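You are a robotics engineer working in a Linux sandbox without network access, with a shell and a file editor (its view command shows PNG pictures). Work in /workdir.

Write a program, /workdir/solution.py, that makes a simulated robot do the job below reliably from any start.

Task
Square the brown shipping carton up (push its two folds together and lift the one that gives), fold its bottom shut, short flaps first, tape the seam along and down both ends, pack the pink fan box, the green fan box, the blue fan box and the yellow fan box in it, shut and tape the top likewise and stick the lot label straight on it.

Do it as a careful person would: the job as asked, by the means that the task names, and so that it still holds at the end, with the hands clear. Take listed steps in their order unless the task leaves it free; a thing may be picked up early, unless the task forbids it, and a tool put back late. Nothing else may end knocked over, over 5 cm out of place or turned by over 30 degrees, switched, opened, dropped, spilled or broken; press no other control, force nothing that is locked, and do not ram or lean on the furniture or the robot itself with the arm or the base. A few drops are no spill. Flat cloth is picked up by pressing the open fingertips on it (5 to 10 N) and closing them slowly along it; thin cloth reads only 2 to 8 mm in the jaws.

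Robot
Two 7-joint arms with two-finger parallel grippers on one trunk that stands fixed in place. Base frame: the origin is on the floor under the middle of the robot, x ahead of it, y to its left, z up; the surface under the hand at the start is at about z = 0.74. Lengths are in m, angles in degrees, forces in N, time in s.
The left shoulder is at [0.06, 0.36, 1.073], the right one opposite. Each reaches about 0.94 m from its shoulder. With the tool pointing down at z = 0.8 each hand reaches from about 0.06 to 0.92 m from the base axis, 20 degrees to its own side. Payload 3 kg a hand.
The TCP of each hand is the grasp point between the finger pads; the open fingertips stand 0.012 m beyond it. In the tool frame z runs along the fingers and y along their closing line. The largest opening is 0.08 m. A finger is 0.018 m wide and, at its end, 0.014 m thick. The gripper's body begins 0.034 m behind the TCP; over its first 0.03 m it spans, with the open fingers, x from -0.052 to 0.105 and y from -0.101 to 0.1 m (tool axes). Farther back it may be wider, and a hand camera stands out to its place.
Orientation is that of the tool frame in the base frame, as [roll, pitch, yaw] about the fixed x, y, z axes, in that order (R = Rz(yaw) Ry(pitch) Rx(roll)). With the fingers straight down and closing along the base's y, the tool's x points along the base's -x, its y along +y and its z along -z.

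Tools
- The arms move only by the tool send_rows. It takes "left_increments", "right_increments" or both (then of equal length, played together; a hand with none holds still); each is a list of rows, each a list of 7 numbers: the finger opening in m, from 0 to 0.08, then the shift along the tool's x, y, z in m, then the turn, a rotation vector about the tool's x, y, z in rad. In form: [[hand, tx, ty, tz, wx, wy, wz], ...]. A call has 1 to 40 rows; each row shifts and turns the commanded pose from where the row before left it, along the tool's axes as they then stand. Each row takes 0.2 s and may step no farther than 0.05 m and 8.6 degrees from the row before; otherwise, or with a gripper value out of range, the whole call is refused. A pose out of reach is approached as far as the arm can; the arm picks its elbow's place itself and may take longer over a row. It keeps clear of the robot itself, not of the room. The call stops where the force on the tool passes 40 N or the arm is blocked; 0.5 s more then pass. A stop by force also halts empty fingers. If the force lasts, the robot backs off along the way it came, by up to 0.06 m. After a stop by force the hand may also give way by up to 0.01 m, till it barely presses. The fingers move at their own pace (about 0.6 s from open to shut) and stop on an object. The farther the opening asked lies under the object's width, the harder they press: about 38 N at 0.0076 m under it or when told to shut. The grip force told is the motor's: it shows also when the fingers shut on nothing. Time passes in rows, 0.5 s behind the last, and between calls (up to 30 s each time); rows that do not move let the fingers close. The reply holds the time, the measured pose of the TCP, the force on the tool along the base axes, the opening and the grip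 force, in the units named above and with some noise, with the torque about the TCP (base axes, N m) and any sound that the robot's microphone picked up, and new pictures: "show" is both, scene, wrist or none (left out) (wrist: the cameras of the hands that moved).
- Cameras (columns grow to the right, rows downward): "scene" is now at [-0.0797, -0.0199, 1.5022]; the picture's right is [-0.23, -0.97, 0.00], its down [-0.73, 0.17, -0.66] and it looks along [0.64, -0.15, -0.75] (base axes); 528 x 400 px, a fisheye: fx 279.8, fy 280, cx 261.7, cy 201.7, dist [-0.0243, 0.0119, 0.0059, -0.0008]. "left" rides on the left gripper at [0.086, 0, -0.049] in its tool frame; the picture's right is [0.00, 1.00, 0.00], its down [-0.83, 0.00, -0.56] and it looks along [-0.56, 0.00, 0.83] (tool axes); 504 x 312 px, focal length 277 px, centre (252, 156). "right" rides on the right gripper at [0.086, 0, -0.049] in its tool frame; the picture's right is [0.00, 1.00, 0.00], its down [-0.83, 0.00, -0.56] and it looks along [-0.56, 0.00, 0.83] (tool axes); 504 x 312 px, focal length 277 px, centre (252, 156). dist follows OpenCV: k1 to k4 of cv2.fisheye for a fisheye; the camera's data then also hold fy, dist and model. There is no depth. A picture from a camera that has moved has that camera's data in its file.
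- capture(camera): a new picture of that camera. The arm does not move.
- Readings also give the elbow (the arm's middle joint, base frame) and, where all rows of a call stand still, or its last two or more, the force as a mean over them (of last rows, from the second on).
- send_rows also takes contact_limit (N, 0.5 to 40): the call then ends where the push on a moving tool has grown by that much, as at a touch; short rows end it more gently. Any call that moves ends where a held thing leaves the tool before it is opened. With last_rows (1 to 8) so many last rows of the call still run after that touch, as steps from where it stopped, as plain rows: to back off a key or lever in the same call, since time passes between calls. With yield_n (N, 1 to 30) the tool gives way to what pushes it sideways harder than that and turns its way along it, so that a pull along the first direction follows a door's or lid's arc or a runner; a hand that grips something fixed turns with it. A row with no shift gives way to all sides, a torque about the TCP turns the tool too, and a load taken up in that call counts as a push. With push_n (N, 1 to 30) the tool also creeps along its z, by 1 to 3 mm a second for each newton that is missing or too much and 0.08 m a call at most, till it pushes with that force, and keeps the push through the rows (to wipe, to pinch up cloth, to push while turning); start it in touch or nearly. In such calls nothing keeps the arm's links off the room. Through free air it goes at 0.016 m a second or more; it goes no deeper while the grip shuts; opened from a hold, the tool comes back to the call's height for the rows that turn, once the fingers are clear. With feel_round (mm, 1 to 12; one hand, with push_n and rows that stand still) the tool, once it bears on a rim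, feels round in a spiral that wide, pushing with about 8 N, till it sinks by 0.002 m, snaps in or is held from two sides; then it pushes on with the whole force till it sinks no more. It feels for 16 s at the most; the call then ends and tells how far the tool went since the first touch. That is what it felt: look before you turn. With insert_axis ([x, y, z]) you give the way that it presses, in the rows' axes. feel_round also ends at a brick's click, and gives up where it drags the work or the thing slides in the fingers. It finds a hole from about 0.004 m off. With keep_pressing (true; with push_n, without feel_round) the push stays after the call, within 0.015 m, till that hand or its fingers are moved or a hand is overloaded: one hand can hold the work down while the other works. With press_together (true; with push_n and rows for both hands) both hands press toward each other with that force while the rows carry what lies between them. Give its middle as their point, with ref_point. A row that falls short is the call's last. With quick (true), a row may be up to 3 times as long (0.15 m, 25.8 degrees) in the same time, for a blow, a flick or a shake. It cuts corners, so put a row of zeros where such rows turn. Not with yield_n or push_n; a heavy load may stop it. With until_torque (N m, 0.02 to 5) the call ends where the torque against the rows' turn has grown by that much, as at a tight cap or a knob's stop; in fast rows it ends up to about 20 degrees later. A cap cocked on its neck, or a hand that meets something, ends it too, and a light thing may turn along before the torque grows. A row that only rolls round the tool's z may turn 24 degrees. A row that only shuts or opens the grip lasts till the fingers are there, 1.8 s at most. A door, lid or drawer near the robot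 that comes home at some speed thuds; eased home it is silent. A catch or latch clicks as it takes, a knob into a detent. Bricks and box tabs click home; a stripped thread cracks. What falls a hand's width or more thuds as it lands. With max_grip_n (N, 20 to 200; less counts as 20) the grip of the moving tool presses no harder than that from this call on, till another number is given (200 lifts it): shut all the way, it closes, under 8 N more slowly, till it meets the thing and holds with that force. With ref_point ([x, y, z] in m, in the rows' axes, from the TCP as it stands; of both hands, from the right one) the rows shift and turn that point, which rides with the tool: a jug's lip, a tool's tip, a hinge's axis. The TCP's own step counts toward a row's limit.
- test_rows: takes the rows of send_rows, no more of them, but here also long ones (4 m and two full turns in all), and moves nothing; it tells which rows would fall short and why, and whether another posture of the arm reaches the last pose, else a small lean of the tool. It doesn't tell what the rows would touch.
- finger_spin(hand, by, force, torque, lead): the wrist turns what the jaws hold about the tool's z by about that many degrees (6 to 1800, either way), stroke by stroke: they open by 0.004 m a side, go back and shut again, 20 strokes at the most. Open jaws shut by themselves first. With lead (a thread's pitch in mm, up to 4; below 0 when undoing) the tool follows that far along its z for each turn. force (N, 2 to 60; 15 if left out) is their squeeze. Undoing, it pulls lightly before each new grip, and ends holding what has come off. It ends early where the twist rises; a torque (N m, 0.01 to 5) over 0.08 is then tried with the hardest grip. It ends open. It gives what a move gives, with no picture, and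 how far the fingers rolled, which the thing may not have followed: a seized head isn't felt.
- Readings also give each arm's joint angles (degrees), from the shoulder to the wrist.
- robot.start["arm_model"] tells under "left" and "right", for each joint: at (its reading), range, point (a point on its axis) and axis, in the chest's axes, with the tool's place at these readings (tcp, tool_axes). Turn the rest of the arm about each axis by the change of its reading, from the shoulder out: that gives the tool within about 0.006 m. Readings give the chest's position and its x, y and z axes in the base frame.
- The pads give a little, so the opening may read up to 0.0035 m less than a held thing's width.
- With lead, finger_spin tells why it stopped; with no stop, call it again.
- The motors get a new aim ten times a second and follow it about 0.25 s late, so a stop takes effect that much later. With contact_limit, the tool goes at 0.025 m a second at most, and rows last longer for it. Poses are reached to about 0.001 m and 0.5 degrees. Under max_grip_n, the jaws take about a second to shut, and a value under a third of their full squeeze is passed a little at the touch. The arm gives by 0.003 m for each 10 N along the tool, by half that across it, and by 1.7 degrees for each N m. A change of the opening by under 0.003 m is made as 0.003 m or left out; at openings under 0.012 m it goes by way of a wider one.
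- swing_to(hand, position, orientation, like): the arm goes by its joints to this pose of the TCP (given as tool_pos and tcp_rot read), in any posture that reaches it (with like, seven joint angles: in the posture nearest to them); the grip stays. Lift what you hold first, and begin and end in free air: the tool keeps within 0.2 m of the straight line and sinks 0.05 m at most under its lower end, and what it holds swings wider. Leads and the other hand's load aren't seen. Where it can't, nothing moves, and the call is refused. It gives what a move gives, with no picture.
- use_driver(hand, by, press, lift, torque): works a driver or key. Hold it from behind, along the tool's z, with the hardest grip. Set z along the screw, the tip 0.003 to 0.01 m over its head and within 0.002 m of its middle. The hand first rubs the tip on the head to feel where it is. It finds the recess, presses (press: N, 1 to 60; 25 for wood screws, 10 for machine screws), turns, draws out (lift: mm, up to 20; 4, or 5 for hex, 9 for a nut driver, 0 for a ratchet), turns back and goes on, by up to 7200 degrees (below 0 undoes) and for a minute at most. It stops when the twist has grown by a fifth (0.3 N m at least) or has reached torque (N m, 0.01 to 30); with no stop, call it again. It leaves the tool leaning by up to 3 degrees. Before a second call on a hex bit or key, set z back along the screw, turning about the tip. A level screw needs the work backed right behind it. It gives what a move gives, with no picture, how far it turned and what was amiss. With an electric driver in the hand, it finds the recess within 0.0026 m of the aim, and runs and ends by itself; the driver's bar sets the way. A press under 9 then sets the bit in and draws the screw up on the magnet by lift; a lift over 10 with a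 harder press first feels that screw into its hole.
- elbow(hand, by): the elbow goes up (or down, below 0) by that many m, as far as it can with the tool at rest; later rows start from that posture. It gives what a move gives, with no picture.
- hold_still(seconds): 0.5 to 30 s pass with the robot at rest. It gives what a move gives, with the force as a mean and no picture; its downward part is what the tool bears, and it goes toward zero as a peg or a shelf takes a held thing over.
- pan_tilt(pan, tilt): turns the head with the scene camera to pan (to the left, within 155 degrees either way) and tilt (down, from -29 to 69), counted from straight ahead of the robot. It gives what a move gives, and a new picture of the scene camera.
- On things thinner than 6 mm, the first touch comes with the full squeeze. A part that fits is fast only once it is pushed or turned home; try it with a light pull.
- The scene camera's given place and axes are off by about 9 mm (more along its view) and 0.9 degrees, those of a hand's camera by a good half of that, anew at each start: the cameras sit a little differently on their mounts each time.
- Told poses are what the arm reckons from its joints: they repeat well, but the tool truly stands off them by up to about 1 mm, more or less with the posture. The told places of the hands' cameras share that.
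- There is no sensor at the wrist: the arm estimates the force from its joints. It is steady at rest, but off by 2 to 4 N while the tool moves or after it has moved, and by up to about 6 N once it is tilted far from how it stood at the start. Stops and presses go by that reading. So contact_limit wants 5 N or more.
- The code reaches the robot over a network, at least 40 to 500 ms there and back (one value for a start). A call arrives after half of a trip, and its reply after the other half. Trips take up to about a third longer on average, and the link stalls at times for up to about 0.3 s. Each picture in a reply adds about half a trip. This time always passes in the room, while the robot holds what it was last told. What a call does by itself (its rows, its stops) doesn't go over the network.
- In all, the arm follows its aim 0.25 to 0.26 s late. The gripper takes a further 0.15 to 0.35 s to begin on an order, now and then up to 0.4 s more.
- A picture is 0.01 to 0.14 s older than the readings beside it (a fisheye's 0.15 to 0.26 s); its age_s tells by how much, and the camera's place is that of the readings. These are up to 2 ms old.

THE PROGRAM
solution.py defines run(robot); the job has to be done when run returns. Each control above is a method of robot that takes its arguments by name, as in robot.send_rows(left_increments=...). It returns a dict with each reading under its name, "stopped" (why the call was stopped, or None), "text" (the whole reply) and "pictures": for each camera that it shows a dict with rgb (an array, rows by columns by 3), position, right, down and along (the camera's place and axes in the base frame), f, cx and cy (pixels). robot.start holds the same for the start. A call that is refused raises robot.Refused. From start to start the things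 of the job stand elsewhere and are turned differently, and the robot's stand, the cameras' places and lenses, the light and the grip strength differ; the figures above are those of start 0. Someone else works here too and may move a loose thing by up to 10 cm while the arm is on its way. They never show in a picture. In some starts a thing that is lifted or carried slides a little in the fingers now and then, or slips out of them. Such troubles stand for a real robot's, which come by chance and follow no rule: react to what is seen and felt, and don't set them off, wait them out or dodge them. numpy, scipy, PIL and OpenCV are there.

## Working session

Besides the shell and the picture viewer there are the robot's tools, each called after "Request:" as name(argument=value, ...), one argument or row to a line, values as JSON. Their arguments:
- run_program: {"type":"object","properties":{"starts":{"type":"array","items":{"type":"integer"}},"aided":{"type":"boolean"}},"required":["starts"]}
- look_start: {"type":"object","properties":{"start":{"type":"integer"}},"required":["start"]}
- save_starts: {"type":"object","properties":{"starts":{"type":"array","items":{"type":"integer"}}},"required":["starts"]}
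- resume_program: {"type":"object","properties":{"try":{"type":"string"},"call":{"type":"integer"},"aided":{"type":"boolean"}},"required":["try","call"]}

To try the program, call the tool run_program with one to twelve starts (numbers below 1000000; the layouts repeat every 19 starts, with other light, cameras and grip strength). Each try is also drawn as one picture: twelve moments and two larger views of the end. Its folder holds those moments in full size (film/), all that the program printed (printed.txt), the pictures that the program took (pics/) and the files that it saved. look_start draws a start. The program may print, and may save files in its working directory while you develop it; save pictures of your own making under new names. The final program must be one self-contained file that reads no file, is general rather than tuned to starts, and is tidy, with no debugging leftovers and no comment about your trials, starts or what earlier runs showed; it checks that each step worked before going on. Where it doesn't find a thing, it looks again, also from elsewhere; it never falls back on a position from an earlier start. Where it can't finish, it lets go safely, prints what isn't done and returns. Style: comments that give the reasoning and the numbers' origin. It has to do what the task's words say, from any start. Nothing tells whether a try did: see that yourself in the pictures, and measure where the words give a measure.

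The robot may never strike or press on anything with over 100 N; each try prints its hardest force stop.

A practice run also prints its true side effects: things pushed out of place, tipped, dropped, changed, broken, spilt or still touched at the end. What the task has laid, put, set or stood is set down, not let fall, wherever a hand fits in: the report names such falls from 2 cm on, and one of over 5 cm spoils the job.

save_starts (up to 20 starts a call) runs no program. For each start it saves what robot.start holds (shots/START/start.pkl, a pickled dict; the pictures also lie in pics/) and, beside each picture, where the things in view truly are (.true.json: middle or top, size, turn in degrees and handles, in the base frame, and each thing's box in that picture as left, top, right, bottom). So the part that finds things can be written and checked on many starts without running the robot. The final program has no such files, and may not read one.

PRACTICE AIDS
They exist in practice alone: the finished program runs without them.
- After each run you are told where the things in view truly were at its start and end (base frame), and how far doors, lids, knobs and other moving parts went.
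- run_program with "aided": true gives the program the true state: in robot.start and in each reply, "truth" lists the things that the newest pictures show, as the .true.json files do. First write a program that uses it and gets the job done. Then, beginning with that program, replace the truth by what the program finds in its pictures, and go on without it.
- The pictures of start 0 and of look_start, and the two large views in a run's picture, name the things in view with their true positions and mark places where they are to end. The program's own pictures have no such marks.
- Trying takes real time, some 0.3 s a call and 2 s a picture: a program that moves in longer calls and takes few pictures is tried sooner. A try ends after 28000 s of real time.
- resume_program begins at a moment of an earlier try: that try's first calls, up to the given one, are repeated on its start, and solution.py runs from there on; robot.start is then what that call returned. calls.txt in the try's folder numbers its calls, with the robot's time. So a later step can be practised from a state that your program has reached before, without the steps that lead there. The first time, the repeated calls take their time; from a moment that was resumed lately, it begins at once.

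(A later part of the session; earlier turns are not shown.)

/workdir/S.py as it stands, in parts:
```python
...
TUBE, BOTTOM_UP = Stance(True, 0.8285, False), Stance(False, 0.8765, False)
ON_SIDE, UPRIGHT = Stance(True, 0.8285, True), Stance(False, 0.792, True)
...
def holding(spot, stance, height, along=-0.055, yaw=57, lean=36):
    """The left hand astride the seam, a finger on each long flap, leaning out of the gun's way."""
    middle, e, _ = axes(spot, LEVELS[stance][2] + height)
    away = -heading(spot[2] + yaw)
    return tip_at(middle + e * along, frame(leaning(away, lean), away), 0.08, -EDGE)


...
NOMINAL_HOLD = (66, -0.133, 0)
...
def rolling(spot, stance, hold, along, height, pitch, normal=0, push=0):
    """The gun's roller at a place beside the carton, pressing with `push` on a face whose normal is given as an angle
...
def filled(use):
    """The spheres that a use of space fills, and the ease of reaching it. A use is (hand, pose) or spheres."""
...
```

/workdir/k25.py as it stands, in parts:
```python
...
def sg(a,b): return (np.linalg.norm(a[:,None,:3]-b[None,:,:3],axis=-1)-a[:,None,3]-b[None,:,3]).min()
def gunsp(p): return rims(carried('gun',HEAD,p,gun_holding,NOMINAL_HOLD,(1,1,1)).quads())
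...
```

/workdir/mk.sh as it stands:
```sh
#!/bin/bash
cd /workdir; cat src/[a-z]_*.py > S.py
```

```bash
cd /workdir && for f in e1 e14 e15 e16 e17 e18 e19 e20 e21 e22 e23 e24 e25 e26; do echo "#### $f"; cat $f.py; done
```

```text
#### e1
def run(robot):
    b=Bot(robot)
    RL=frame([0,0,-1],x=[0,1,0]); RR=frame([0,0,-1],x=[0,-1,0])
    x=0.53; yl=0.035; yr=yl-0.41
    c=np.array([-0.009,0,0.012])
    pl=np.array([x,yl-0.001,0.7415]); pr=np.array([x,yr-0.0005,0.7415])
    L=lambda d:(pl-RL@c+d,RL,0.04); Rr=lambda d:(pr-RR@c+d,RR,0.04)
    b.move(left=L([0,0.01,0.12]),right=Rr([0,-0.01,0.12]))
    b.move(left=L([0,0.008,0.01]),right=Rr([0,-0.008,0.01]),step=0.02)
    b.move(left=L([0,0.008,0]),right=Rr([0,-0.008,0]),step=0.005)
    s=0.009
    b.move(left=L(-Y*s),right=Rr(Y*s),step=0.002); b.show('push')
    c2=np.array([-0.009,0,0.0])
    for a,s,tl,ll in ((4,.009,0,0),(10,.009,0,0),(15,.006,0,0),(25,.004,0,0),(40,.003,0,0),(50,.002,10,8),(60,0.002,20,17),(72,0.002,30,24)):
        t=np.radians(a)
        sh=0.170*(1-np.cos(t))
        p=pr+np.array([0,s,0.006+0.170*np.sin(t)])
        R=rot(X,-tl)@RR; R2=rot(X,-ll)@RL
        q=pl+np.array([0,-sh-s,0.018*np.sin(np.radians(ll))])
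        b.move(left=(q-R2@c,R2),right=(p-R@c2,R),step=0.004); b.show(a)
        if a>=60: print(angles(b.snap('scene')))
    p=p-Z*0.008
    b.move(right=(p-R@c2,R),step=0.004); b.show('down')
    q=q-R2@c
    b.move(left=[(q+Y*0.03+Z*0.005,R2),(q+Y*0.08+Z*0.1,R2),(q+Y*0.3+Z*0.25,DOWN)],step=0.02); b.show('away'); r=keep(b,'scene',f'sa'); print(angles(r))
    T=truth(r); a0=T['brown shipping carton left wall']['now']
    p0,R=b.pose('right'); o=np.array([0,T['brown shipping carton']['centre'][1]-0.12,0.7435])
    def at(a,pre): 
        v=rot(X,-(a-a0))@(p0-o); u=unit(v*[0,1,1]); return o+v-u*pre
    for a in (80,90,100,110,120,130,140,150):
        b.move(right=(at(a,0.005),R),step=0.005); b.show(a)
        if a>=140 or a==100: print(angles(b.snap('scene')))
    b.move(right=[(at(a,-0.003),R) for a in (140,130,120,110,100,90)]+[(at(80,-0.04),R)],step=0.006); print(angles(b.snap('scene')))
    b.move(right=([0.5,-0.45,1.05],DOWN)); print(angles(keep(b,'scene','a')))
#### e14
def run(robot):
    b=Bot(robot)
    c=np.array([0.541,-0.163,0.8285]); C=np.array([0.52,-0.2,0]); a=70; f=np.cross(az(a),Z)
    turn(b,c-X*0.02+Z*0.061,90,C+f*0.061+Z*(0.8765+0.02),a)
    print(A(b)); carton(b)
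    short2(b,C,a,0.923,True)
    long2(b,C,a,0.927); carton(b)
    H=lambda h:hold_pose(C,a,0.929,h)
    b.move(left=[H(0.14),H(0.07)]); JJ(b,'hold')
    b.move(left=H(0.005),step=0.008); F(b,'h'); print(A(b))
    b.move(left=H(-0.004),step=0.002); F(b,'h'); print(A(b)); keep(b,'scene','hold'); keep(b,'left','holdl')
    gun_pick(b,np.array([0.589,-0.511,0.769]),10); gun_state(b); keep(b,'right','gun')
#### e15
def run(robot):
    b=Bot(robot)
    C=np.array([0.5215,-0.2015,0]); a=70; f=np.cross(az(a),Z)
    H=lambda h,*k:hold_pose(C,a,0.929,h,0.055,*k)
    go(b,'left',H(0.16,35,20)); b.move(left=H(0.07,35,20))
    b.move(left=H(-0.008,35,20),step=0.006)
    b.move(left=[H(-0.008,42,25),H(-0.008,50,31),H(-0.008,57,36),H(-0.014,57,36)],ang=3,step=0.003); F(b,'h',['left'])
    g0=np.array([0.589,-0.511,0.769])
    gun_pick(b,g0,10); dl,r=gun_state(b)
    tape(b,C,a,0.929,dl,r)
    dl,r=gun_state(b)
    gun_back(b,g0,10,dl,r)
    b.move(right=([0.5,-0.5,1.1],DOWN)); carton(b)
    b.move(left=(C+az(a)*0.25+Z*1.02,rot(az(a-90),-20)@down(a-180+30))); keep(b,'left','lw'); go(b,'left',(np.array([0.5,0.2,1.1]),DOWN))
    b.move(right=(C-az(a)*0.25+Z*1.02,rot(az(a-90),20)@down(a-30))); keep(b,'right','rw'); go(b,'right',(np.array([0.5,-0.5,1.1]),DOWN))
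#### e16
def run(robot):
    b=Bot(robot)
    C=np.array([0.5215,-0.203,0]); a=70; e=az(a); f=np.cross(e,Z)
    turn(b,C+f*0.013+Z*0.889,a,C+f*0.060+Z*0.823,a,27); carton(b)
    go(b,'right',(np.array([0.5,-0.5,1.1]),DOWN)); print(A(b))
    c,a2,T=cpose(b); print(c,a2); C=C*0+[*(2*np.array(T[P_[:-1]]['centre'])-c)[:2],0]; print(C); e=az(a2); f=np.cross(e,Z)
    R=frame(-Z,y=e)
    go(b,'left',(C+f*0.027+Z*1.05,R)); keep(b,'left','in0'); keep(b,'scene','s0')
    T=truth(b.snap('scene')); print({k:v for k,v in T.items() if 'inside' in k or k==P_[:-1]})
    at=lambda de,df,z=0.78:(C+e*de+f*(0.027+df)+Z*z,R,0.05)
    b.move(left=at(0,0,0.95)); b.move(left=at(0,0),step=0.01); F(b,'in',['left']); JJ(b); print(A(b)); keep(b,'left','in1')
    for de,df in ((0,0.015),(0,-0.015),(0,0),(0.03,0),(-0.03,0),(0,0)):
        b.move(left=at(de,df),step=0.004); F(b,(de,df),['left']); print(A(b))
    b.move(left=at(0,0,1.0),step=0.02); print(A(b))
#### e17
def run(robot):
    b=Bot(robot)
    C=np.array([0.5217,-0.2057,0]); a=71
    B=[((0.51,0.115),0),((0.643,0.307),76),((0.512,0.334),163),((0.744,0.33),-110)]
    for i,(c,yaw) in enumerate(B):
        s=(-1,1,-1,1)[i]
        P=lambda de,th,*k:in_pose(C,a,s*de,s*th,*k)
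        box_pick(b,c,yaw,off=0.014)
        go(b,'left',P(0.014,13,1.0))
        b.move(left=P(0.014,13,0.84),step=0.012); F(b,'in',['left'])
        b.move(left=[P(0.027,13,0.825),P(0.027,13,0.783)],step=0.006); F(b,'low',['left']); JJ(b)
        b.move(left=[P(0.027,13,0.783,0.058)]*4); 
        b.move(left=[P(0.022,13,0.81),P(0.0,0,0.83)],step=0.008); F(b,'out',['left']); boxes(b,C,a); keep(b,'left',f'p{i}')
        if i<2:
            b.move(left=[P(-0.012,0,0.82,0.0)]*4); b.move(left=P(-0.012,0,0.777,0.0,0.024),step=0.008); F(b,'beside',['left'])
            b.move(left=[P(-0.012+0.028*t,0,0.777,0.08*t,0.024) for t in np.linspace(0,1,11)[1:]]+[P(0.016,0,0.777,0.08,0.024)]*2); F(b,'pushed',['left'])
            b.move(left=P(0.0,0,0.80,0.07),step=0.01); boxes(b,C,a)
        b.move(left=P(0,0,1.0),step=0.03); keep(b,'left',f'o{i}')
    print(A(b))
#### e18
def run(robot):
    b=Bot(robot)
    C=np.array([0.521,-0.205,0]); a=71; e=az(a); f=np.cross(e,Z)
    short3(b,C,a,0.839,[(0.06,-0.028)],6)
    at=lambda s,*k:flap_hand(C,a,0.843,s,*k)
    b.move(left=(b.cmd['left'][0]+e*0.12-f*0.1+Z*0.03,None))
    N=lambda *k:pin_pose(C,a,0.839,*k)
    b.move(right=N(0.13,0.036,0)); b.move(right=N(0.001,0.036,0),step=0.01); F(b,'pin',['right']); print(A(b))
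    b.move(right=[N(0.001,0.036,k) for k in (10,20,33)],ang=3); F(b,'lean',['right']); print(A(b)); JJ(b)
    L=lambda ang,r,off=0:up(at(-1,ang,r,off,40),e*0.05)
    go(b,'left',up(L(0,0.055,0.03),Z*0.1+e*0.05)); b.move(left=L(0,0.055,0.02)); keep(b,'scene','s0')
    b.move(left=[L(k,0.055-0.02*k/85) for k in (0,10,20,30,40,50,60,70,78,85)],step=0.008); F(b,'near'); print(A(b)); keep(b,'scene','s1')
    b.move(right=[N(0.03,0.05,33),N(0.15,0.08,25)],step=0.015); print(A(b))
    b.move(right=(b.cmd['right'][0]-e*0.15+Z*0.03,None))
    w=at(1,0,0.062,0.035); go(b,'right',up(w,Z*0.13-e*0.1)); b.move(right=[up(w,Z*0.1),w])
    b.move(right=[at(1,*k) for k in [(k,) for k in range(-10,61,10)]+[(66,0.047),(75,0.047),(84,0.047)]],step=0.008); F(b,'84'); print(A(b))
    b.call('hold_still',seconds=10)
    b.move(left=up(L(85,0.035),Z*0.1-f*0.05),right=up(at(1,84,0.047),Z*0.1+f*0.03),step=0.015); print(A(b))
    b.move(right=(b.cmd['right'][0]-e*0.2+Z*0.05,None)); go(b,'right',(np.array([0.5,-0.52,1.1]),down(10)))
#### e19
def run(robot):
    b=Bot(robot)
    C=np.array([0.521,-0.205,0]); a=71; e=az(a); f=np.cross(e,Z)
    H=lambda s,*k:corner_hand(s,C,a,0.841,*k)
    def both(L,**k): return b.move(left=[H(1,*q) for q in L],right=[H(-1,*q) for q in L],**k)
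    b.move(left=(b.cmd['left'][0]+e*0.15+Z*0.05,None))
    for s,h in((1,'left'),(-1,'right')): go(b,h,H(s,-0.08,0.2,0.035,-35),-70)
    both([(-0.03,0.1,0.035,-35),(-0.015,0.05,0.035,-35)]); F(b,'start'); JJ(b); keep(b,'scene','s0')
    both([(0.0,0.05,0.035,-35),(0.02,0.045,0.035,-35),(0.024,0.03,0.035,-35),(0.024,0.01,0.035,-35)],step=0.005); F(b,'67'); print(A(b))
    for h in (-0.007,):
        both([(0.024,h,0.035,-35)],step=0.003); F(b,h); print(A(b))
    both([(0.024,-0.007,0.035,-35,o) for o in np.arange(0.08,0.047,-0.004)]); F(b,'48'); print(A(b))
    both([(0.024,-0.007,0.035,-35,o) for o in np.arange(0.044,0.019,-0.004)]); F(b,'20'); print(A(b)); keep(b,'left','l1')
    f0,h0=0.035+0.034*cosd(35),-0.007+0.034*sind(35); print(f0,h0)
    both([(0.024,h0,f0,-35+30*t,0.02+0.052*t,True) for t in np.linspace(0,1,14)[1:]]); F(b,'open'); print(A(b)); keep(b,'left','l2')
    both([(0.024,0.002,0.05,-5,0.072,True)],step=0.003); F(b,'85'); print(A(b)); JJ(b); keep(b,'scene','s1')
    b.call('hold_still',seconds=6)
    both([(0.024,0.03,0.06,-5,0.072,True),(0.0,0.08,0.06,-5,0.072,True),(-0.05,0.15,0.05,-5,0.072,True)],step=0.01); print(A(b))
    at=lambda s,*k:flap_hand(C,a,0.843,s,*k)
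    both([(-0.08,0.22,0,-8,40)])
    go(b,'left',up(at(-1,0,0.062,0.02),Z*0.13+e*0.1)); go(b,'right',up(at(1,0,0.062,0.02),Z*0.13-e*0.1))
    def both(L,**k): return b.move(left=[at(-1,*k) for k in L],right=[at(1,*k) for k in L],**k)
    b.move(left=up(at(-1,0,0.062,0.02),Z*0.1),right=up(at(1,0,0.062,0.02),Z*0.1))
    both([(0,0.062,0.02)])
    both([(k,) for k in range(0,41,10)],step=0.008); F(b,'40'); print(A(b))
    both([(50,),(60,),(66,0.047),(75,0.047),(84,0.047)],step=0.008); F(b,'84'); print(A(b))
    b.call('hold_still',seconds=10)
    b.move(left=up(at(-1,84,0.047),Z*0.1-f*0.03),right=up(at(1,84,0.047),Z*0.1+f*0.03),step=0.015); print(A(b))
    b.move(right=(b.cmd['right'][0]-e*0.2+Z*0.05,None)); go(b,'right',(np.array([0.5,-0.52,1.1]),down(10)))
#### e20
def run(robot):
    b=Bot(robot)
    C=np.array([0.521,-0.205,0]); a=71; e=az(a); f=np.cross(e,Z)
    H=lambda s,*k:corner_hand(s,C,a,0.841,*k)
    def both(L,**k): return b.move(left=[H(1,*q) for q in L],right=[H(-1,*q) for q in L],**k)
    def log(tag,q):
        T=truth(b.snap('scene')); L=b.last; M=np.array([e,f,Z])
        print(tag,[T[P_+n]['now'] for n in('front top flap','left top flap','right top flap') if P_+n in T],T[P_[:-1]]['centre'][0],*[(h[0],M@L[h+'_contact_force'],M@(b.pose(h)[0]-H(s,*q)[0])*1000,L[h+'_opening'],L[h+'_finger_force']) for s,h in((1,'left'),(-1,'right'))])
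    np.set_printoptions(precision=1)
    b.move(left=(b.cmd['left'][0]+e*0.15+Z*0.05,None))
    for s,h in((1,'left'),(-1,'right')): go(b,h,H(s,-0.08,0.2,0.035,-35),-70)
    both([(-0.03,0.1,0.035,-35),(-0.015,0.05,0.035,-35)]); log('free',(-0.015,0.05,0.035,-35))
    both([(0.0,0.05,0.035,-35),(0.02,0.045,0.035,-35),(0.024,0.03,0.035,-35),(0.024,0.01,0.035,-35),(0.024,-0.008,0.035,-35)],step=0.005)
    for o in np.arange(0.08,0.019,-0.005):
        q=(0.024,-0.008,0.035,-35,o); both([q]*2); log(round(o,3),q)
#### e21
def run(robot):
    b=Bot(robot)
    C=np.array([0.521,-0.205,0]); a=71; e=az(a); f=np.cross(e,Z)
    H=lambda s,*k:corner_hand(s,C,a,0.841,*k)
    def both(L,**k): return b.move(left=[H(1,*q) for q in L],right=[H(-1,*q) for q in L],**k)
    def log(tag):
        T=truth(b.snap('scene')); L=b.last; M=np.array([e,f,Z])
        print(tag,[T[P_+n]['now'] if P_+n in T else None for n in('front top flap','back top flap','left top flap','right top flap')],T[P_[:-1]]['centre'],T[P_[:-1]]['yaw'],T[P_[:-1]]['tilt'],*[M@L[h+'_contact_force'] for h in('left','right')],L['left_opening'])
    np.set_printoptions(precision=1)
    b.move(left=(b.cmd['left'][0]+e*0.15+Z*0.05,None))
    fi=0.023; hi=-0.008
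    for s,h in((1,'left'),(-1,'right')): go(b,h,H(s,-0.08,0.2,fi,-25),-70)
    both([(-0.03,0.1,fi,-25),(-0.015,0.05,fi,-25)]); log('free')
    both([(0.0,0.05,fi,-25),(0.02,0.045,fi,-25),(0.024,0.03,fi,-25),(0.024,0.01,fi,-25),(0.024,hi,fi,-25)],step=0.005); log('short')
    both([(0.024,hi,fi,-25-18*min(1,t*2),0.08-0.06*t) for t in np.linspace(0,1,16)[1:]]); log('pinch')
    f0,h0=fi+0.034*cosd(43),hi+0.034*sind(43)
    both([(0.024,h0,f0,-43+36*min(1,t*1.6),0.02+0.044*t,True) for t in np.linspace(0,1,13)[1:]]); log('open')
    both([(0.024,0.004,f0-0.003,-7,0.064,True)],step=0.003); log('85'); JJ(b)
    b.call('hold_still',seconds=6)
    both([(0.024,0.03,0.055,-7,0.064,True),(0.0,0.08,0.06,-7,0.064,True),(-0.05,0.15,0.05,-7,0.064,True),(-0.08,0.22,0.05,-7,0.064,True)],step=0.01); log('free')
    at=lambda s,*k:flap_hand(C,a,0.843,s,*k)
    go(b,'right',up(at(1,30,0.062,0.02),Z*0.1-e*0.1))
    b.move(right=[up(at(1,30,0.062,0.02),Z*0.1),at(1,35,0.062,0.0)])
    b.move(right=[at(1,*k) for k in [(50,),(60,),(66,0.05),(75,0.05),(85,0.05),(90,0.05,-0.006)]],step=0.008); log('anchor')
    go(b,'left',up(at(-1,0,0.062,0.03),Z*0.1+e*0.1))
    b.move(left=[up(at(-1,0,0.062,0.02),Z*0.1),at(-1,0,0.062,0.02)])
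    b.move(left=[at(-1,k) for k in range(0,31,10)],step=0.008); log('30')
    b.move(left=[at(-1,*k) for k in [(40,),(50,),(60,),(66,0.047),(75,0.047),(86,0.047)]],step=0.008); log('86')
    b.call('hold_still',seconds=10)
    b.move(left=up(at(-1,84,0.047),Z*0.1-f*0.03),right=up(at(1,84,0.047),Z*0.1+f*0.03),step=0.015); log('end')
    b.move(right=(b.cmd['right'][0]-e*0.2+Z*0.05,None)); go(b,'right',(np.array([0.5,-0.52,1.1]),down(10)))
#### e22
def run(robot):
    b=Bot(robot)
    C=np.array([0.513,-0.2018,0]); a=70.3; f=np.cross(az(a),Z); top=0.845
    H=lambda h,*k:hold_pose(C,a,top,h,0.055,*k)
    go(b,'left',H(0.16,35,20)); b.move(left=H(0.07,35,20))
    b.move(left=H(-0.008,35,20),step=0.006)
    b.move(left=[H(-0.008,42,25),H(-0.008,50,31),H(-0.008,57,36),H(-0.014,57,36)],ang=3,step=0.003); F(b,'h',['left'])
    g0=np.array([0.585,-0.515,0.769])
    gun_pick(b,g0,10); dl,r=gun_state(b)
    tape(b,C,a,top,dl,r,leg=0.043)
    dl,r=gun_state(b)
    gun_back(b,g0,10,dl,r)
    b.move(right=([0.5,-0.5,1.1],DOWN)); print(A(b))
    b.move(left=(C+az(a)*0.25+Z*0.92,rot(az(a-90),-30)@down(a-180+10))); keep(b,'left','lw'); go(b,'left',(np.array([0.5,0.2,1.1]),DOWN))
    b.move(right=(C-az(a)*0.25+Z*0.92,rot(az(a-90),30)@down(a-10))); keep(b,'right','rw'); go(b,'right',(np.array([0.5,-0.5,1.1]),DOWN))
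#### e23
def run(robot):
    b=Bot(robot)
    L=np.array([0.695,0.13,0.815]); u=az(0); E=L-u*0.057; T=E+u*0.015+Z*0.006
    H=lambda d,th=36,o=0.04:lab_hand(T+d,u,th,o,-1)
    go2(b,'left',H(-u*0.04+Z*0.12))
    b.move(left=[H(-u*0.04+Z*0.1),H(-u*0.035)],step=0.02); F(b,'pre',['left'])
    b.move(left=H(0*u),step=0.006); F(b,'at',['left']); JJ(b)
    b.move(left=[H(0*u,36,0.0)]*5); F(b,'shut',['left'])
    for i,s in enumerate((0.02,0.04,0.06,0.08,0.10,0.115)):
        ph=50
        d=u*s*(1-cosd(ph))+Z*s*sind(ph)
        b.move(left=H(d,min(42,36+s*400),0.0),step=0.004); F(b,s,['left'])
    b.move(left=H(d+Z*0.06-u*0.03,42,0.0),step=0.01); print(lab(b)); JJ(b)
    C=np.array([0.513,-0.2018,0.8455]); a=70.3; e=az(a); f=np.cross(e,Z); M=C+f*0.043
    K=lambda s,th,o=0.0,d=0:lab_hand(M+e*(0.042-s*(1-cosd(th)))+Z*(s*sind(th))+d,-e,th,o,-1)
    go2(b,'left',K(0.099,55,0,Z*0.1)); print(lab(b)); keep(b,'left','l0')
    def P(de,h,o=0.03,lean=25):
        R=frame(-Z*cosd(lean)+e*sind(lean),x=-e); return M+e*de+Z*h-R@[0.009,0,0.012],R,o
    go2(b,'right',P(-0.1,0.1)); keep(b,'right','r0')
    b.move(left=K(0.099,55,0,Z*0.015),step=0.02); print(lab(b)); keep(b,'right','r1'); keep(b,'left','l1'); keep(b,'scene','s1')
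#### e24
def run(robot):
    b=Bot(robot); b.open['left']=0.0
    C=np.array([0.513,-0.2018,0.8455]); a=70.3; e=az(a); f=np.cross(e,Z); M=C+f*0.043
    K=lambda s,th,o=0.0,d=0,ph=None:lab_hand(M+e*(-0.057+0.099-s*(1-cosd(ph or th)))+Z*(s*sind(ph or th))+d,-e,th,o,-1)
    go2(b,'left',K(0.099,55,0,Z*0.1)); print(lab(b)); keep(b,'left','l0')
    def P(de,h,o=0.03,lean=25):
        R=frame(-Z*cosd(lean)+e*sind(lean),x=-e); return M+e*de+Z*h-R@[0.009,0,0.012],R,o
    go2(b,'right',P(-0.1,0.1)); keep(b,'right','r0')
    b.move(left=K(0.099,55,0,Z*0.015),step=0.02); print(lab(b)); keep(b,'right','r1'); keep(b,'left','l1'); keep(b,'scene','s1')
    b.move(left=K(0.099,55,0,ph=62),step=0.004); print(lab(b)); F(b,'touch',['left']); keep(b,'left','l2')
    b.move(left=[K(0.099-0.01*k,55,0,ph=62-3*k) for k in range(1,5)],step=0.004); print(lab(b)); F(b,'lay',['left']); keep(b,'left','l3'); keep(b,'right','r3')
#### e25
def run(robot):
    b=Bot(robot); b.open['left']=0.0
    C=np.array([0.513,-0.2018,0.8455]); a=70.3; e=az(a); f=np.cross(e,Z); M=C+f*0.043
    K=lambda de,h,th,o=0.0:lab_hand(M+e*de+Z*h,-e,th,o,-1)
    def P(de,h,o=0.03,lean=25):
        R=frame(-Z*cosd(lean)+e*sind(lean),x=-e); return M+e*de+Z*h-R@[0.009,0,0.012],R,o
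    b.move(left=[K(0.026,0.032,55),K(0.032,0.022,55)],step=0.003); print(lab(b)); keep(b,'left','l0'); F(b,'low')
    b.move(right=[P(-0.08,0.04),P(-0.052,0.012)],step=0.02); F(b,'pre')
    b.move(right=P(-0.052,-0.003),step=0.003); F(b,'tack'); keep(b,'left','l1'); keep(b,'right','r1')
    b.move(right=[P(-0.052,0.005),P(-0.03,0.005),P(-0.03,-0.003)],step=0.004); F(b,'tack'); JJ(b)
    b.move(left=[K(0.032,0.022,55,0.014)]*5); keep(b,'left','l2'); F(b,'open')
    b.move(left=K(0.055,0.022,55,0.014),step=0.003); keep(b,'left','l3'); F(b,'back'); print(lab(b))
    b.move(left=K(0.09,0.03,55,0.014),step=0.004); keep(b,'left','l4'); F(b,'back'); print(lab(b)); keep(b,'right','r4')
    b.move(left=K(0.2,0.15,55,0.014))
    for de in (-0.01,0.01,0.03,0.045):
        b.move(right=[(b.cmd['right'][0]+Z*0.012,None),P(de,0.012),P(de,-0.003)],step=0.005); F(b,de,['right'])
    b.move(right=P(0.0,0.1),step=0.02); print(lab(b)); keep(b,'right','r5'); keep(b,'left','l5'); print(A(b))
#### e26
PARK={"left":Pose(np.array([0.40,0.40,1.14]),down(-50)),"right":Pose(np.array([0.36,-0.58,1.16]),down(40))}
def view(target,yaw,height=0.3):
    return Pose(np.array([*target[:2],TABLE+height-0.049])-heading(yaw)*(height*0.679-0.086),down(yaw))
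def run(robot):
    r=Rig(robot)
    r.move(**{h:r.aim[h].raised(1.14) for h in HANDS})
    for h in HANDS: r.swing(h,PARK[h])
    r.call('pan_tilt',pan=-12,tilt=48)
    r.picture('scene')
    for h,t,yaws in(('left',(0.6,0.0),(-170,-80,30)),('right',(0.58,-0.33),(170,80,-30))):
        for y in yaws:
            try: r.swing(h,view(t,y,0.34)); r.picture(h)
            except Trouble as e: print(e)
        r.swing(h,PARK[h]); r.picture(h)
```

```bash
cd /workdir && cat k21.py k25.py; cat lay.py; ls shots | head -30; ls runs | tail -8; cat runs/061_start0/calls.txt | head -20
```

```text
from k19 import *
import time,sys
def layout(s):
    tb,th=L[s]; T=lay.things(s); c,g,l,lf=[np.array(v) for v in th[:4]]
    B={k:np.array([*T[k+' fan box']['centre'][:2],T[k+' fan box']['yaw']]) for k in BOX_COLOURS}
    if 'lot label' in T: l=np.array([*T['lot label']['centre'][:2],wrap(T['lot label']['yaw']+90,180)])
    if s==16: c[2]=176
    c[2]=c[2]%180 if s!=16 else c[2]
    return tb,c,g,l,lf,B
if __name__=='__main__':
  ims=[]
  for s in (map(int,sys.argv[1:]) if sys.argv[1:] else range(19)):
    tb,c,g,l,lf,B=layout(s); blocks=feeder_blocks(l)+leaflet_blocks(lf)+gun_blocks(g); t0=time.time(); P=layout_polys(tb,[c,g,l,lf,*B.values()])
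    try:
        W=plan_work(tb,l,blocks); sc=list(trials(work_uses(W),blocks)); t1=time.time()
        P.append((rect(W,-.124,.124,-.0885,.0885),(255,0,255)))
        print(s,'W',W.round(2),round(depth_on(tb,W),2),round(min(sc),2),np.argmin(sc),'nose',round(gap(nose_use(W),feeder_blocks(l)),3),round(t1-t0,1),end=' | ')
        Q=plan_squaring(c,W,tb,blocks); sc=list(trials(squaring_uses(Q,W),blocks)); P.append((rect(Q,-.206,.206,-.1365,.1365),(255,200,0)))
        print('Q',Q.round(2),round(min(sc),2),np.argmin(sc),round(time.time()-t1,1),end=' | ')
        if Q is not c: print([v.round(2) for v in plan_drag(c,Q,tb,blocks)[1:-1]],end='')
        K=plan_labelling(W,l,tb,blocks); print(' K',(K-W).round(2)[:2],round(min(filled(('left',peeling(l,p)))[1] for p in(-.035,0,.115)),1)); P.append((rect(K,-.124,.124,-.0885,.0885),(0,200,0)))
    except Trouble as e: print(s,e)
    ims.append(plan_img(P,str(s)))
  mont(ims,4)
from k21 import *
HEAD=np.concatenate([cuboid((-0.152,-0.026,-0.015),(-0.028,-0.006,0.015)),cuboid((-0.03,-0.03,-0.029),(0.155,0.0,0.029)),cuboid((0.11,-0.0625,-0.029),(0.155,0,0.029)),drum(*ROLL[:2],0.054,-0.024,0.024)])
def sg(a,b): return (np.linalg.norm(a[:,None,:3]-b[None,:,:3],axis=-1)-a[:,None,3]-b[None,:,3]).min()
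def gunsp(p): return rims(carried('gun',HEAD,p,gun_holding,NOMINAL_HOLD,(1,1,1)).quads())
if __name__=='__main__':
 for W in ([0.52,-0.2,70],[0.6,-0.14,90],[0.6,-0.14,80],[0.45,-0.1,80],[0.47,-0.18,80],[0.47,-0.18,70],[0.54,-0.06,80]):
  W=np.array(W)
  for st in (BOTTOM_UP,UPRIGHT):
    P=[rolling(W,st,NOMINAL_HOLD,*k) for k in((.16,-.05,-80),(.124,.012,-80),(.075,.012,-80))]
    Rs=np.concatenate([filled(('right',p))[0] for p in P]); G=np.concatenate([gunsp(p) for p in P])
    row=[]
    for lean,al in ((42,-0.055),(42,-0.075),(48,-0.075)):
      for yaw in (30,35,42,50):
        H=holding(W,st,-0.014,al,yaw=yaw,lean=lean); Ls,e=filled(('left',H)); row.append(f'{sg(Rs,Ls)*1000:3.0f}/{sg(G,Ls)*1000:3.0f}{"!" if e<1 else " "}')
      row.append('|')
    print(W,round(bearing(SHOULDER['left']-H.position)-W[2]),*row)
import json,glob,numpy as np
def things(s):
    T={}
    for f in sorted(glob.glob(f'shots/{s}/pics/*.true.json')):
        t=json.load(open(f)); t=t if isinstance(t,list) else t.get('things',t)
        for x in t: T.setdefault(x['name'],x)
    return T
if __name__=='__main__':
    names=set()
    for s in range(19):
        T=things(s); names|=set(T)
        g=lambda n:(f"{T[n]['centre'][0]:.2f},{T[n]['centre'][1]:5.2f},{T[n]['yaw']:4.0f}" if n in T else ' '*15)
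        print(f'{s:2d}',*[g(n)+' |' for n in('brown shipping carton','red tape gun','label feeder','pink fan box','green fan box','blue fan box','yellow fan box')],[ (n[:8],g(n)) for n in T if 'leaf' in n or 'instr' in n])
    print([n for n in names if 'carton ' not in n])
0
1
10
11
12
13
14
15
16
17
18
2
3
4
5
6
7
8
9
057_start4
058_start4
059_start4
060_start4
061_start0
061_start16
061_start2
061_start6
1 1.4 s send_rows
2 4.2 s swing_to
3 6.8 s swing_to
4 7.9 s pan_tilt
5 8.2 s capture
6 11.6 s swing_to
7 11.7 s capture
8 14.7 s swing_to
9 14.9 s capture
10 18.9 s swing_to
11 19.1 s capture
12 23.1 s swing_to
13 23.3 s capture
14 26.5 s swing_to
15 26.7 s capture
16 29.4 s swing_to
17 29.6 s capture
18 33.8 s swing_to
19 34.0 s capture
20 37.7 s swing_to
```

```bash
cd /workdir && ./mk.sh && python lay.py && time python k21.py
```

```text
 0                 |                 | 0.79,-0.16, -75 | 0.61,-0.12,-167 | 0.51,-0.02,   9 | 0.65, 0.09, 178 | 0.85, 0.09, -49 | []
 1 0.46,-0.14, -88 |                 | 0.70,-0.04, -76 | 0.40, 0.06, 102 | 0.54, 0.06,  -1 | 0.53, 0.20,  21 | 0.72, 0.13,-143 | [('leaflet', '0.89,-0.25, -88')]
 2                 |                 | 0.80, 0.01, -65 | 0.57,-0.05, 172 | 0.56, 0.04, -10 | 0.63, 0.21, -40 | 0.84, 0.19, -49 | [('leaflet', '0.99,-0.40, -90')]
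 3                 |                 | 0.71, 0.08, -84 | 0.44, 0.09,   3 | 0.60, 0.10, -99 | 0.51, 0.21, 102 | 0.65, 0.31, 150 | [('leaflet', '0.89,-0.30, -87')]
 4 0.55,-0.09, -90 |                 | 0.72, 0.13, -90 | 0.51, 0.12,   0 | 0.64, 0.31,  76 | 0.51, 0.33, 163 | 0.74, 0.33,-110 | []
 5 0.68,-0.14,-107 |                 | 0.84, 0.10, -79 | 0.56, 0.05, -16 | 0.67, 0.16,   3 | 0.65, 0.30,  -6 | 0.81, 0.33,-134 | []
 6 0.67,-0.17, -61 |                 | 0.82, 0.07,-115 | 0.65, 0.04,  21 | 0.61, 0.17, 146 | 0.62, 0.34, 123 | 0.86, 0.21,  -4 | []
 7 0.56,-0.31, -83 |                 | 0.77,-0.09, -64 | 0.53,-0.12,   0 | 0.54, 0.02,-157 | 0.56, 0.17,-159 | 0.77, 0.08, -47 | []
 8 0.64,-0.30, -75 | 0.69,-0.68,  -3 |                 | 0.65,-0.11,-179 | 0.51,-0.04, -13 | 0.62, 0.09,-164 | 0.82, 0.07,-160 | []
 9 0.59,-0.14, -90 |                 | 0.77, 0.08, -90 | 0.56, 0.07,   0 | 0.56, 0.14,   2 | 0.56, 0.29,-121 | 0.69, 0.22,  57 | []
10 0.60,-0.27,-100 |                 | 0.80,-0.08,-107 | 0.53,-0.03,   8 | 0.66, 0.00, -80 | 0.56, 0.18, 121 | 0.75, 0.17,-128 | []
11 0.56,-0.14, -72 | 0.60,-0.50,  24 |                 | 0.53, 0.04,  14 | 0.53, 0.17,-177 | 0.54, 0.27,-157 | 0.69, 0.32, -75 | []
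12                 |                 | 0.73,-0.06,-118 | 0.44, 0.10, 125 | 0.47,-0.03, -13 | 0.60, 0.22,  -1 | 0.76, 0.13,-173 | []
13 0.59,-0.17, -85 |                 |                 | 0.48, 0.05,   6 | 0.47, 0.14,  -6 | 0.52, 0.29,-111 | 0.70, 0.21,  10 | [('leaflet', '0.90,-0.37, -98')]
14                 |                 | 0.77, 0.08, -90 | 0.59, 0.06, 149 | 0.80, 0.27, -15 | 0.48, 0.26, -62 | 0.62, 0.31, 162 | [('leaflet', '0.99,-0.25, -90')]
15 0.59,-0.25, -81 |                 |                 | 0.69,-0.04,-171 | 0.69, 0.05,   1 | 0.60, 0.21, 145 | 0.84, 0.18, 107 | []
16                 | 0.50,-0.54,   9 | 0.64, 0.04, -78 | 0.43, 0.01, -11 | 0.47, 0.10,   6 | 0.57, 0.19,-166 | 0.81, 0.13, -78 | []
17 0.63,-0.23, -88 |                 | 0.79,-0.02,-116 | 0.52,-0.00,  30 | 0.58, 0.14,  -2 | 0.63, 0.25, 162 | 0.83, 0.14, -14 | []
18 0.63,-0.18, -60 | 0.69,-0.55,  19 |                 | 0.57, 0.04, -25 | 0.57, 0.19, 179 | 0.60, 0.33, 153 | 0.81, 0.27, -42 | []
['yellow fan box', 'brown shipping carton', 'blue fan box', 'leaflet', 'green fan box', 'red tape gun', 'label feeder', 'pink fan box', 'lot label']
0 W [ 0.52 -0.2  70.  ] 0.11 1 17 nose 0.114 0.4 | Q [ 0.52 -0.38 91.96] 1 0 0.1 |  K [0.02 0.2 ] 1.0
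1 W [ 0.47 -0.18 80.  ] 0.15 1 17 nose 0.072 1.1 | Q [ 0.47 -0.23 90.71] 1 0 0.1 |  K [-0.03 -0.12] 6.2
2 W [ 0.6  -0.16 90.  ] 0.11 1 17 nose 0.067 0.7 | Q [ 0.65 -0.32 90.  ] 1 0 0.5 | [] K [ 0.02 -0.14] 5.1
3 W [ 0.47 -0.2  80.  ] 0.15 1 17 nose 0.096 2.2 | Q [ 0.51 -0.19 87.28] 1 0 0.1 |  K [0. 0.] 5.7
4 W [ 0.48 -0.18 80.  ] 0.13 1 17 nose 0.099 2.6 | Q [ 0.51 -0.14 90.  ] 1 0 0.2 | [] K [0. 0.] 3.3
5 W [ 0.58 -0.18 80.  ] 0.11 1 17 nose 0.112 0.5 | Q [ 0.65 -0.24 75.  ] 1 0 0.1 | [] K [0. 0.] 4.4
6 W [ 0.57 -0.18 80.  ] 0.11 1 17 nose 0.096 0.6 | Q [ 0.64 -0.22 95.  ] 1 0 0.4 | [] K [0. 0.] 1.7
7 W [ 0.5 -0.2 70. ] 0.13 1 17 nose 0.09 0.2 | Q [ 0.53 -0.34 95.  ] 1 0 0.3 | [] K [-0.01 -0.14] 3.2
8 W [ 0.52 -0.2  70.  ] 0.11 1 17 nose 0.108 0.2 | Q [ 0.59 -0.32 95.  ] 1 0 0.4 | [] K [0.01 0.24] 2.4
9 W [ 0.5 -0.2 75. ] 0.11 1 17 nose 0.106 0.8 | Q [ 0.55 -0.18 85.  ] 1 0 0.3 | [] K [0. 0.] 4.4
10 W [ 0.52 -0.2  70.  ] 0.11 1 17 nose 0.101 0.2 | Q [ 0.58 -0.33 79.7 ] 1 0 0.1 |  K [ 0.01 -0.06] 4.0
11 W [ 0.51 -0.2  80.  ] 0.13 1 17 nose 0.094 1.4 | Q [ 0.54 -0.18 85.  ] 1 0 0.5 | [] K [0. 0.] 6.2
12 W [ 0.48 -0.2  75.  ] 0.11 1 17 nose 0.077 0.7 | Q [  0.51  -0.3  100.  ] 1 0 0.1 | [] K [ 0.02 -0.02] 1.3
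13 W [ 0.5  -0.18 85.  ] 0.13 1 17 nose 0.087 2.8 | Q [ 0.53 -0.2  90.  ] 1 0 0.9 | [] K [0. 0.] 6.4
14 W [ 0.54 -0.2  85.  ] 0.11 1 17 nose 0.097 1.1 | Q [ 0.57 -0.2  90.  ] 1 0 0.3 | [] K [0. 0.] 4.4
15 W [ 0.56 -0.2  70.  ] 0.11 1 17 nose 0.107 0.2 | Q [ 0.57 -0.3  85.  ] 1 0 0.2 | [] K [ 0.01 -0.06] 1.8
16 W [ 0.43 -0.2  90.  ] 0.11 1 17 nose 0.094 2.3 | Q [  0.44  -0.04 100.  ] 1 0 1.0 | [] K [ 0.02 -0.04] 6.2
17 W [ 0.54 -0.16 75.  ] 0.11 1 17 nose 0.076 0.5 | Q [ 0.59 -0.28 95.  ] 1 0 0.7 | [] K [ 0.02 -0.04] 1.6
18 W [ 0.59 -0.16 80.  ] 0.11 1 17 nose 0.086 0.4 | Q [ 0.66 -0.24 90.  ] 1 0 0.4 | [] K [ 0.02 -0.06] 4.8
real	0m28.786s
user	0m27.159s
sys	0m0.242s
```

View /workdir/v/a.png

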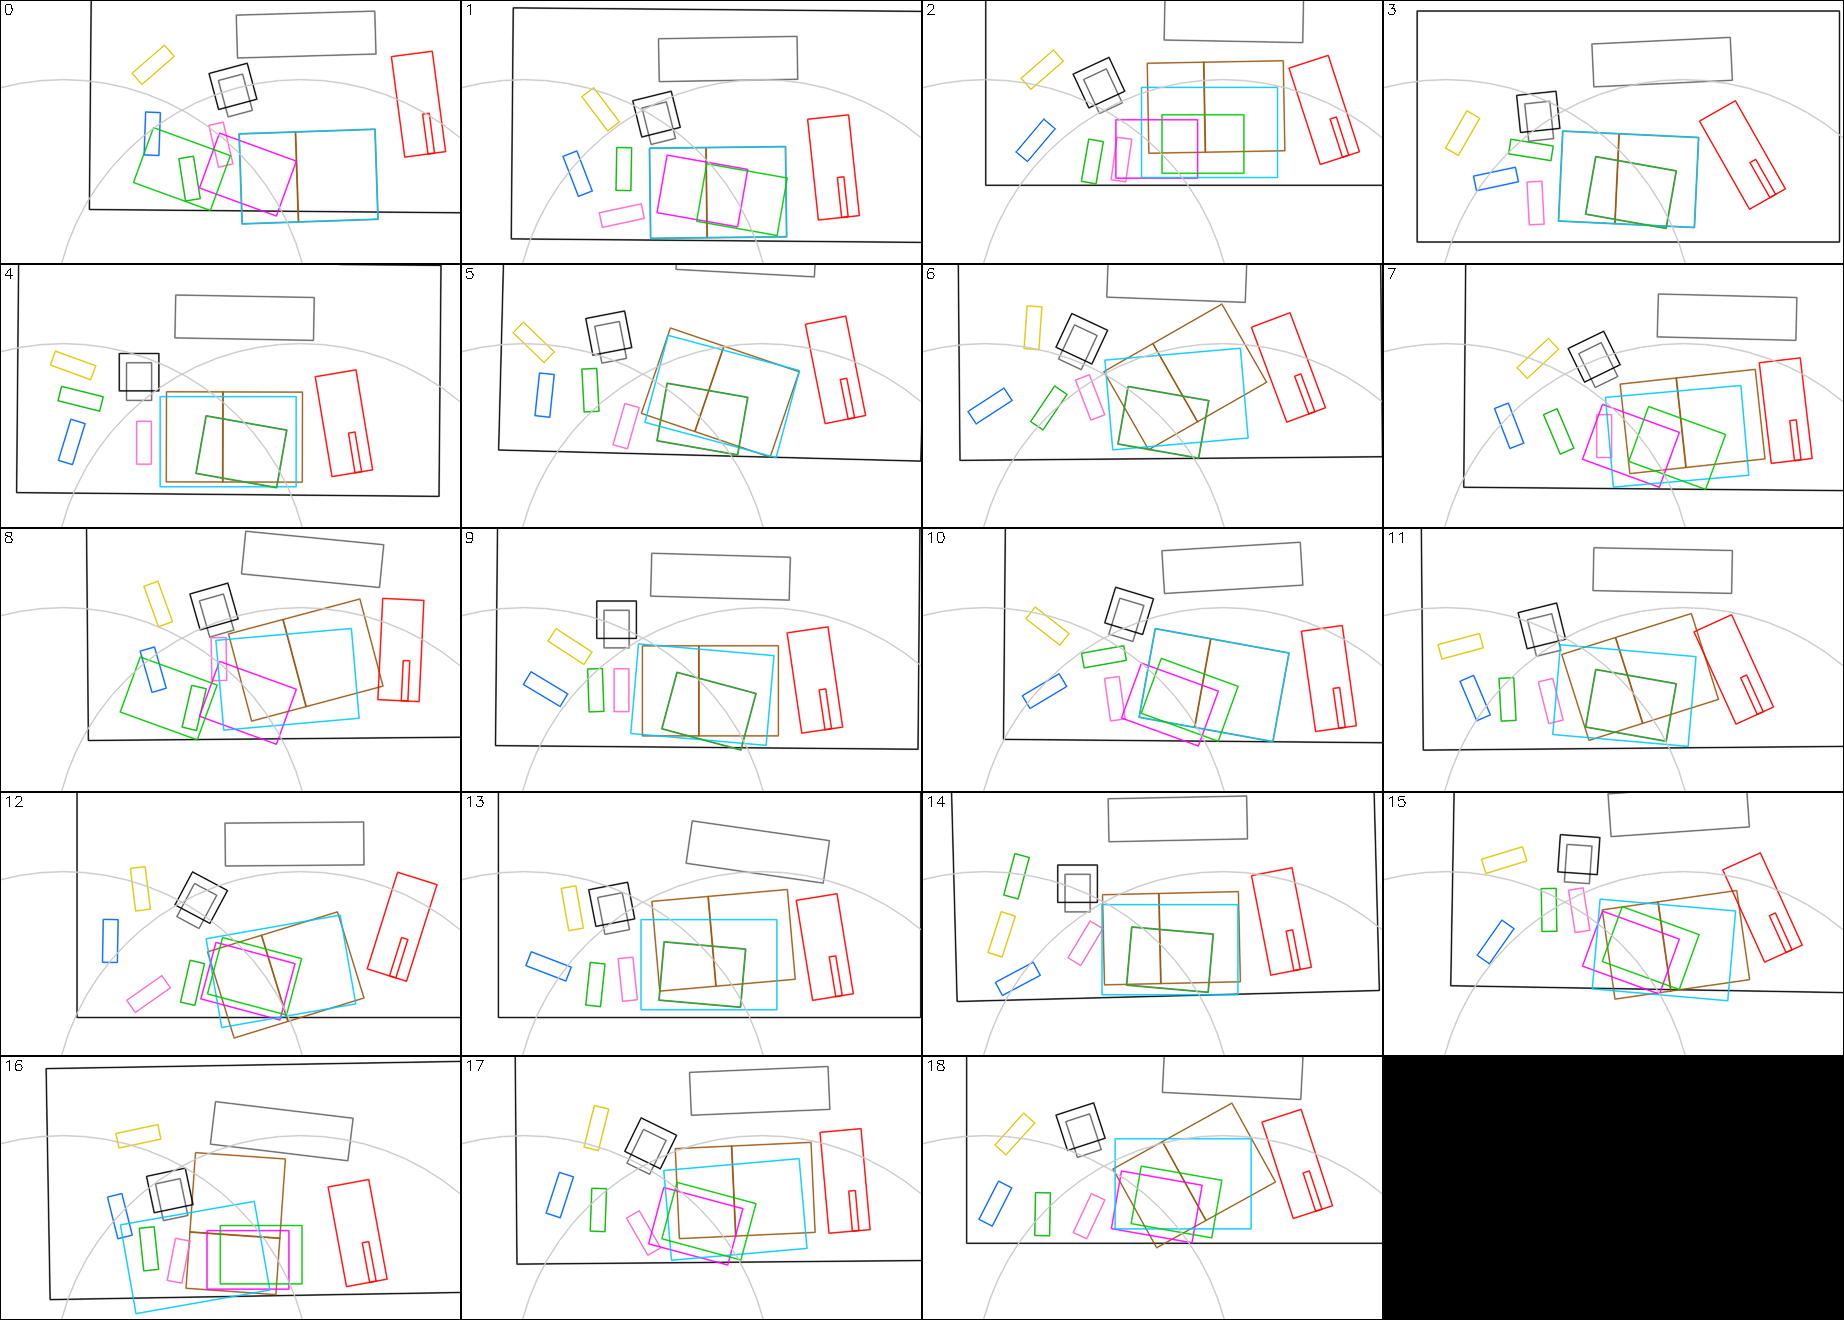

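```bash
cd /workdir && cat > k26.py <<'EOF'
from k25 import *
Ws=[[0.52,-0.2,70],[0.6,-0.16,90],[0.59,-0.16,80],[0.47,-0.18,80],[0.43,-0.2,90],[0.56,-0.2,70],[0.54,-0.16,75],[0.48,-0.2,75]]
for W in Ws:
  W=np.array(W)
  for st in (BOTTOM_UP,UPRIGHT):
    row=[]
    for k in((.16,-.05,-80),(.19,-0.05,-80),(.19,0.0,-68),(.22,0.0,-60)):
      p=rolling(W,st,NOMINAL_HOLD,*k); Rs,er=filled(('right',p)); G=gunsp(p)
      for lean,h in ((46,0.07),(46,0.04),(46,-0.014)):
        H=holding(W,st,h,-0.075,yaw=35,lean=lean); Ls,e=filled(('left',H)); row.append(f'{sg(Rs,Ls)*1000:3.0f}/{sg(G,Ls)*1000:3.0f}{"!" if e<1 else " "}')
      row.append('|' if er>=1 else 'X')
    print(W,*row)
EOF
python k26.py
```

```text
[ 0.52 -0.2  70.  ]   8/ -3   26/-12   69/ 63  |  27/ 10   42/  5   75/ 82  |  18/-17   44/-14   79/ 54  |   4/-14   29/ -9   70/ 59  |
[ 0.52 -0.2  70.  ]   8/ 60   26/ 58   69/ 63  |  29/ 77   44/ 75   75/ 82  |  18/ 48   44/ 51   79/ 54  |   4/ 42   29/ 48   70/ 59  |
[ 0.6  -0.16 90.  ]   8/ -3   26/-12   53/-26  |  27/ 10   39/  5   49/ -1  |  18/-17   44/-14   79/-20  |   4/-14   29/ -9   70/-10  |
[ 0.6  -0.16 90.  ]   5/-18   -8/-33  -18/-33  |   2/ -2  -11/-16  -17/-26  |  18/-29   22/-35   24/-34  |   4/-21   20/-31   17/-36  |
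[ 0.59 -0.16 80.  ]   8/ -3   26/-12   69/-12  |  27/ 10   42/  5   68/  6  |  18/-17   44/-14   79/ -6  |   4/-14   29/ -9   70/  2  |
[ 0.59 -0.16 80.  ]   8/ -3   26/ 58   69/ 63  |  20/ 10   44/ 75   75/ 82  |  18/-17   44/ 51   79/ 54  |   4/-14   29/ 48   70/ 59  |
[ 0.47 -0.18 80.  ]   8/-13  -19/-28   69/ 63  |   7/  1  -24/-27   75/ 82  |  18/-26    6/-28   79/ 54  |   4/-20    5/-30   70/ 59  |
[ 0.47 -0.18 80.  ]   8/ 60   26/ 58   57/ 63  |  29/ 77   44/ 75   72/ 82  |  18/ 48   44/ 51   52/ 54  |   4/ 42   29/ 48   44/ 59  |
[ 0.43 -0.2  90.  ] -37/-25  -36/-30  -62/-32  | -34/-16  -54/-16  -42/-21  | -18/-33  -36/-40  -25/-31  | -30/-35  -30/-31  -32/-35  |
[ 0.43 -0.2  90.  ] -72/-30  -55/-30  -65/-27  | -65/ -7  -71/-18  -64/ -2  | -54/-44  -39/-40  -38/-36  | -58/-53  -56/-38  -44/-40  |
[ 0.56 -0.2  70.  ]   8/  2   26/-12   69/ 63  |  29/ 14   44/  5   75/ 82  |  18/-12   44/-14   79/ 54  |   4/-10   29/ -9   70/ 59  |
[ 0.56 -0.2  70.  ]   8/ 60   26/ 58   69/ 63  |  29/ 77   44/ 75   75/ 82  |  18/ 48   44/ 51   79/ 54  |   4/ 42   29/ 48   70/ 59  |
[ 0.54 -0.16 75.  ]   8/ -3   26/-12   69/ 63  |  27/ 10   39/  5   75/ 82  |  18/-17   44/-14   79/ 54  |   4/-14   29/ -9   70/ 59  |
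[ 0.54 -0.16 75.  ]   8/ 60   26/ 58   69/ 63  |  29/ 77   44/ 75   75/ 82  |  18/ 48   44/ 51   79/ 54  |   4/ 42   29/ 48   70/ 59  |
[ 0.48 -0.2  75.  ]   8/ -3   26/-12   69/ 63  |  23/ 10   31/  5   75/ 82  |  18/-17   44/-14   79/ 54  |   4/-14   29/ -9   70/ 59  |
[ 0.48 -0.2  75.  ]   8/ 60   26/ 58   69/ 63  |  29/ 77   44/ 75   75/ 82  |  18/ 48   44/ 51   74/ 54  |   4/ 42   29/ 48   66/ 59  |
```

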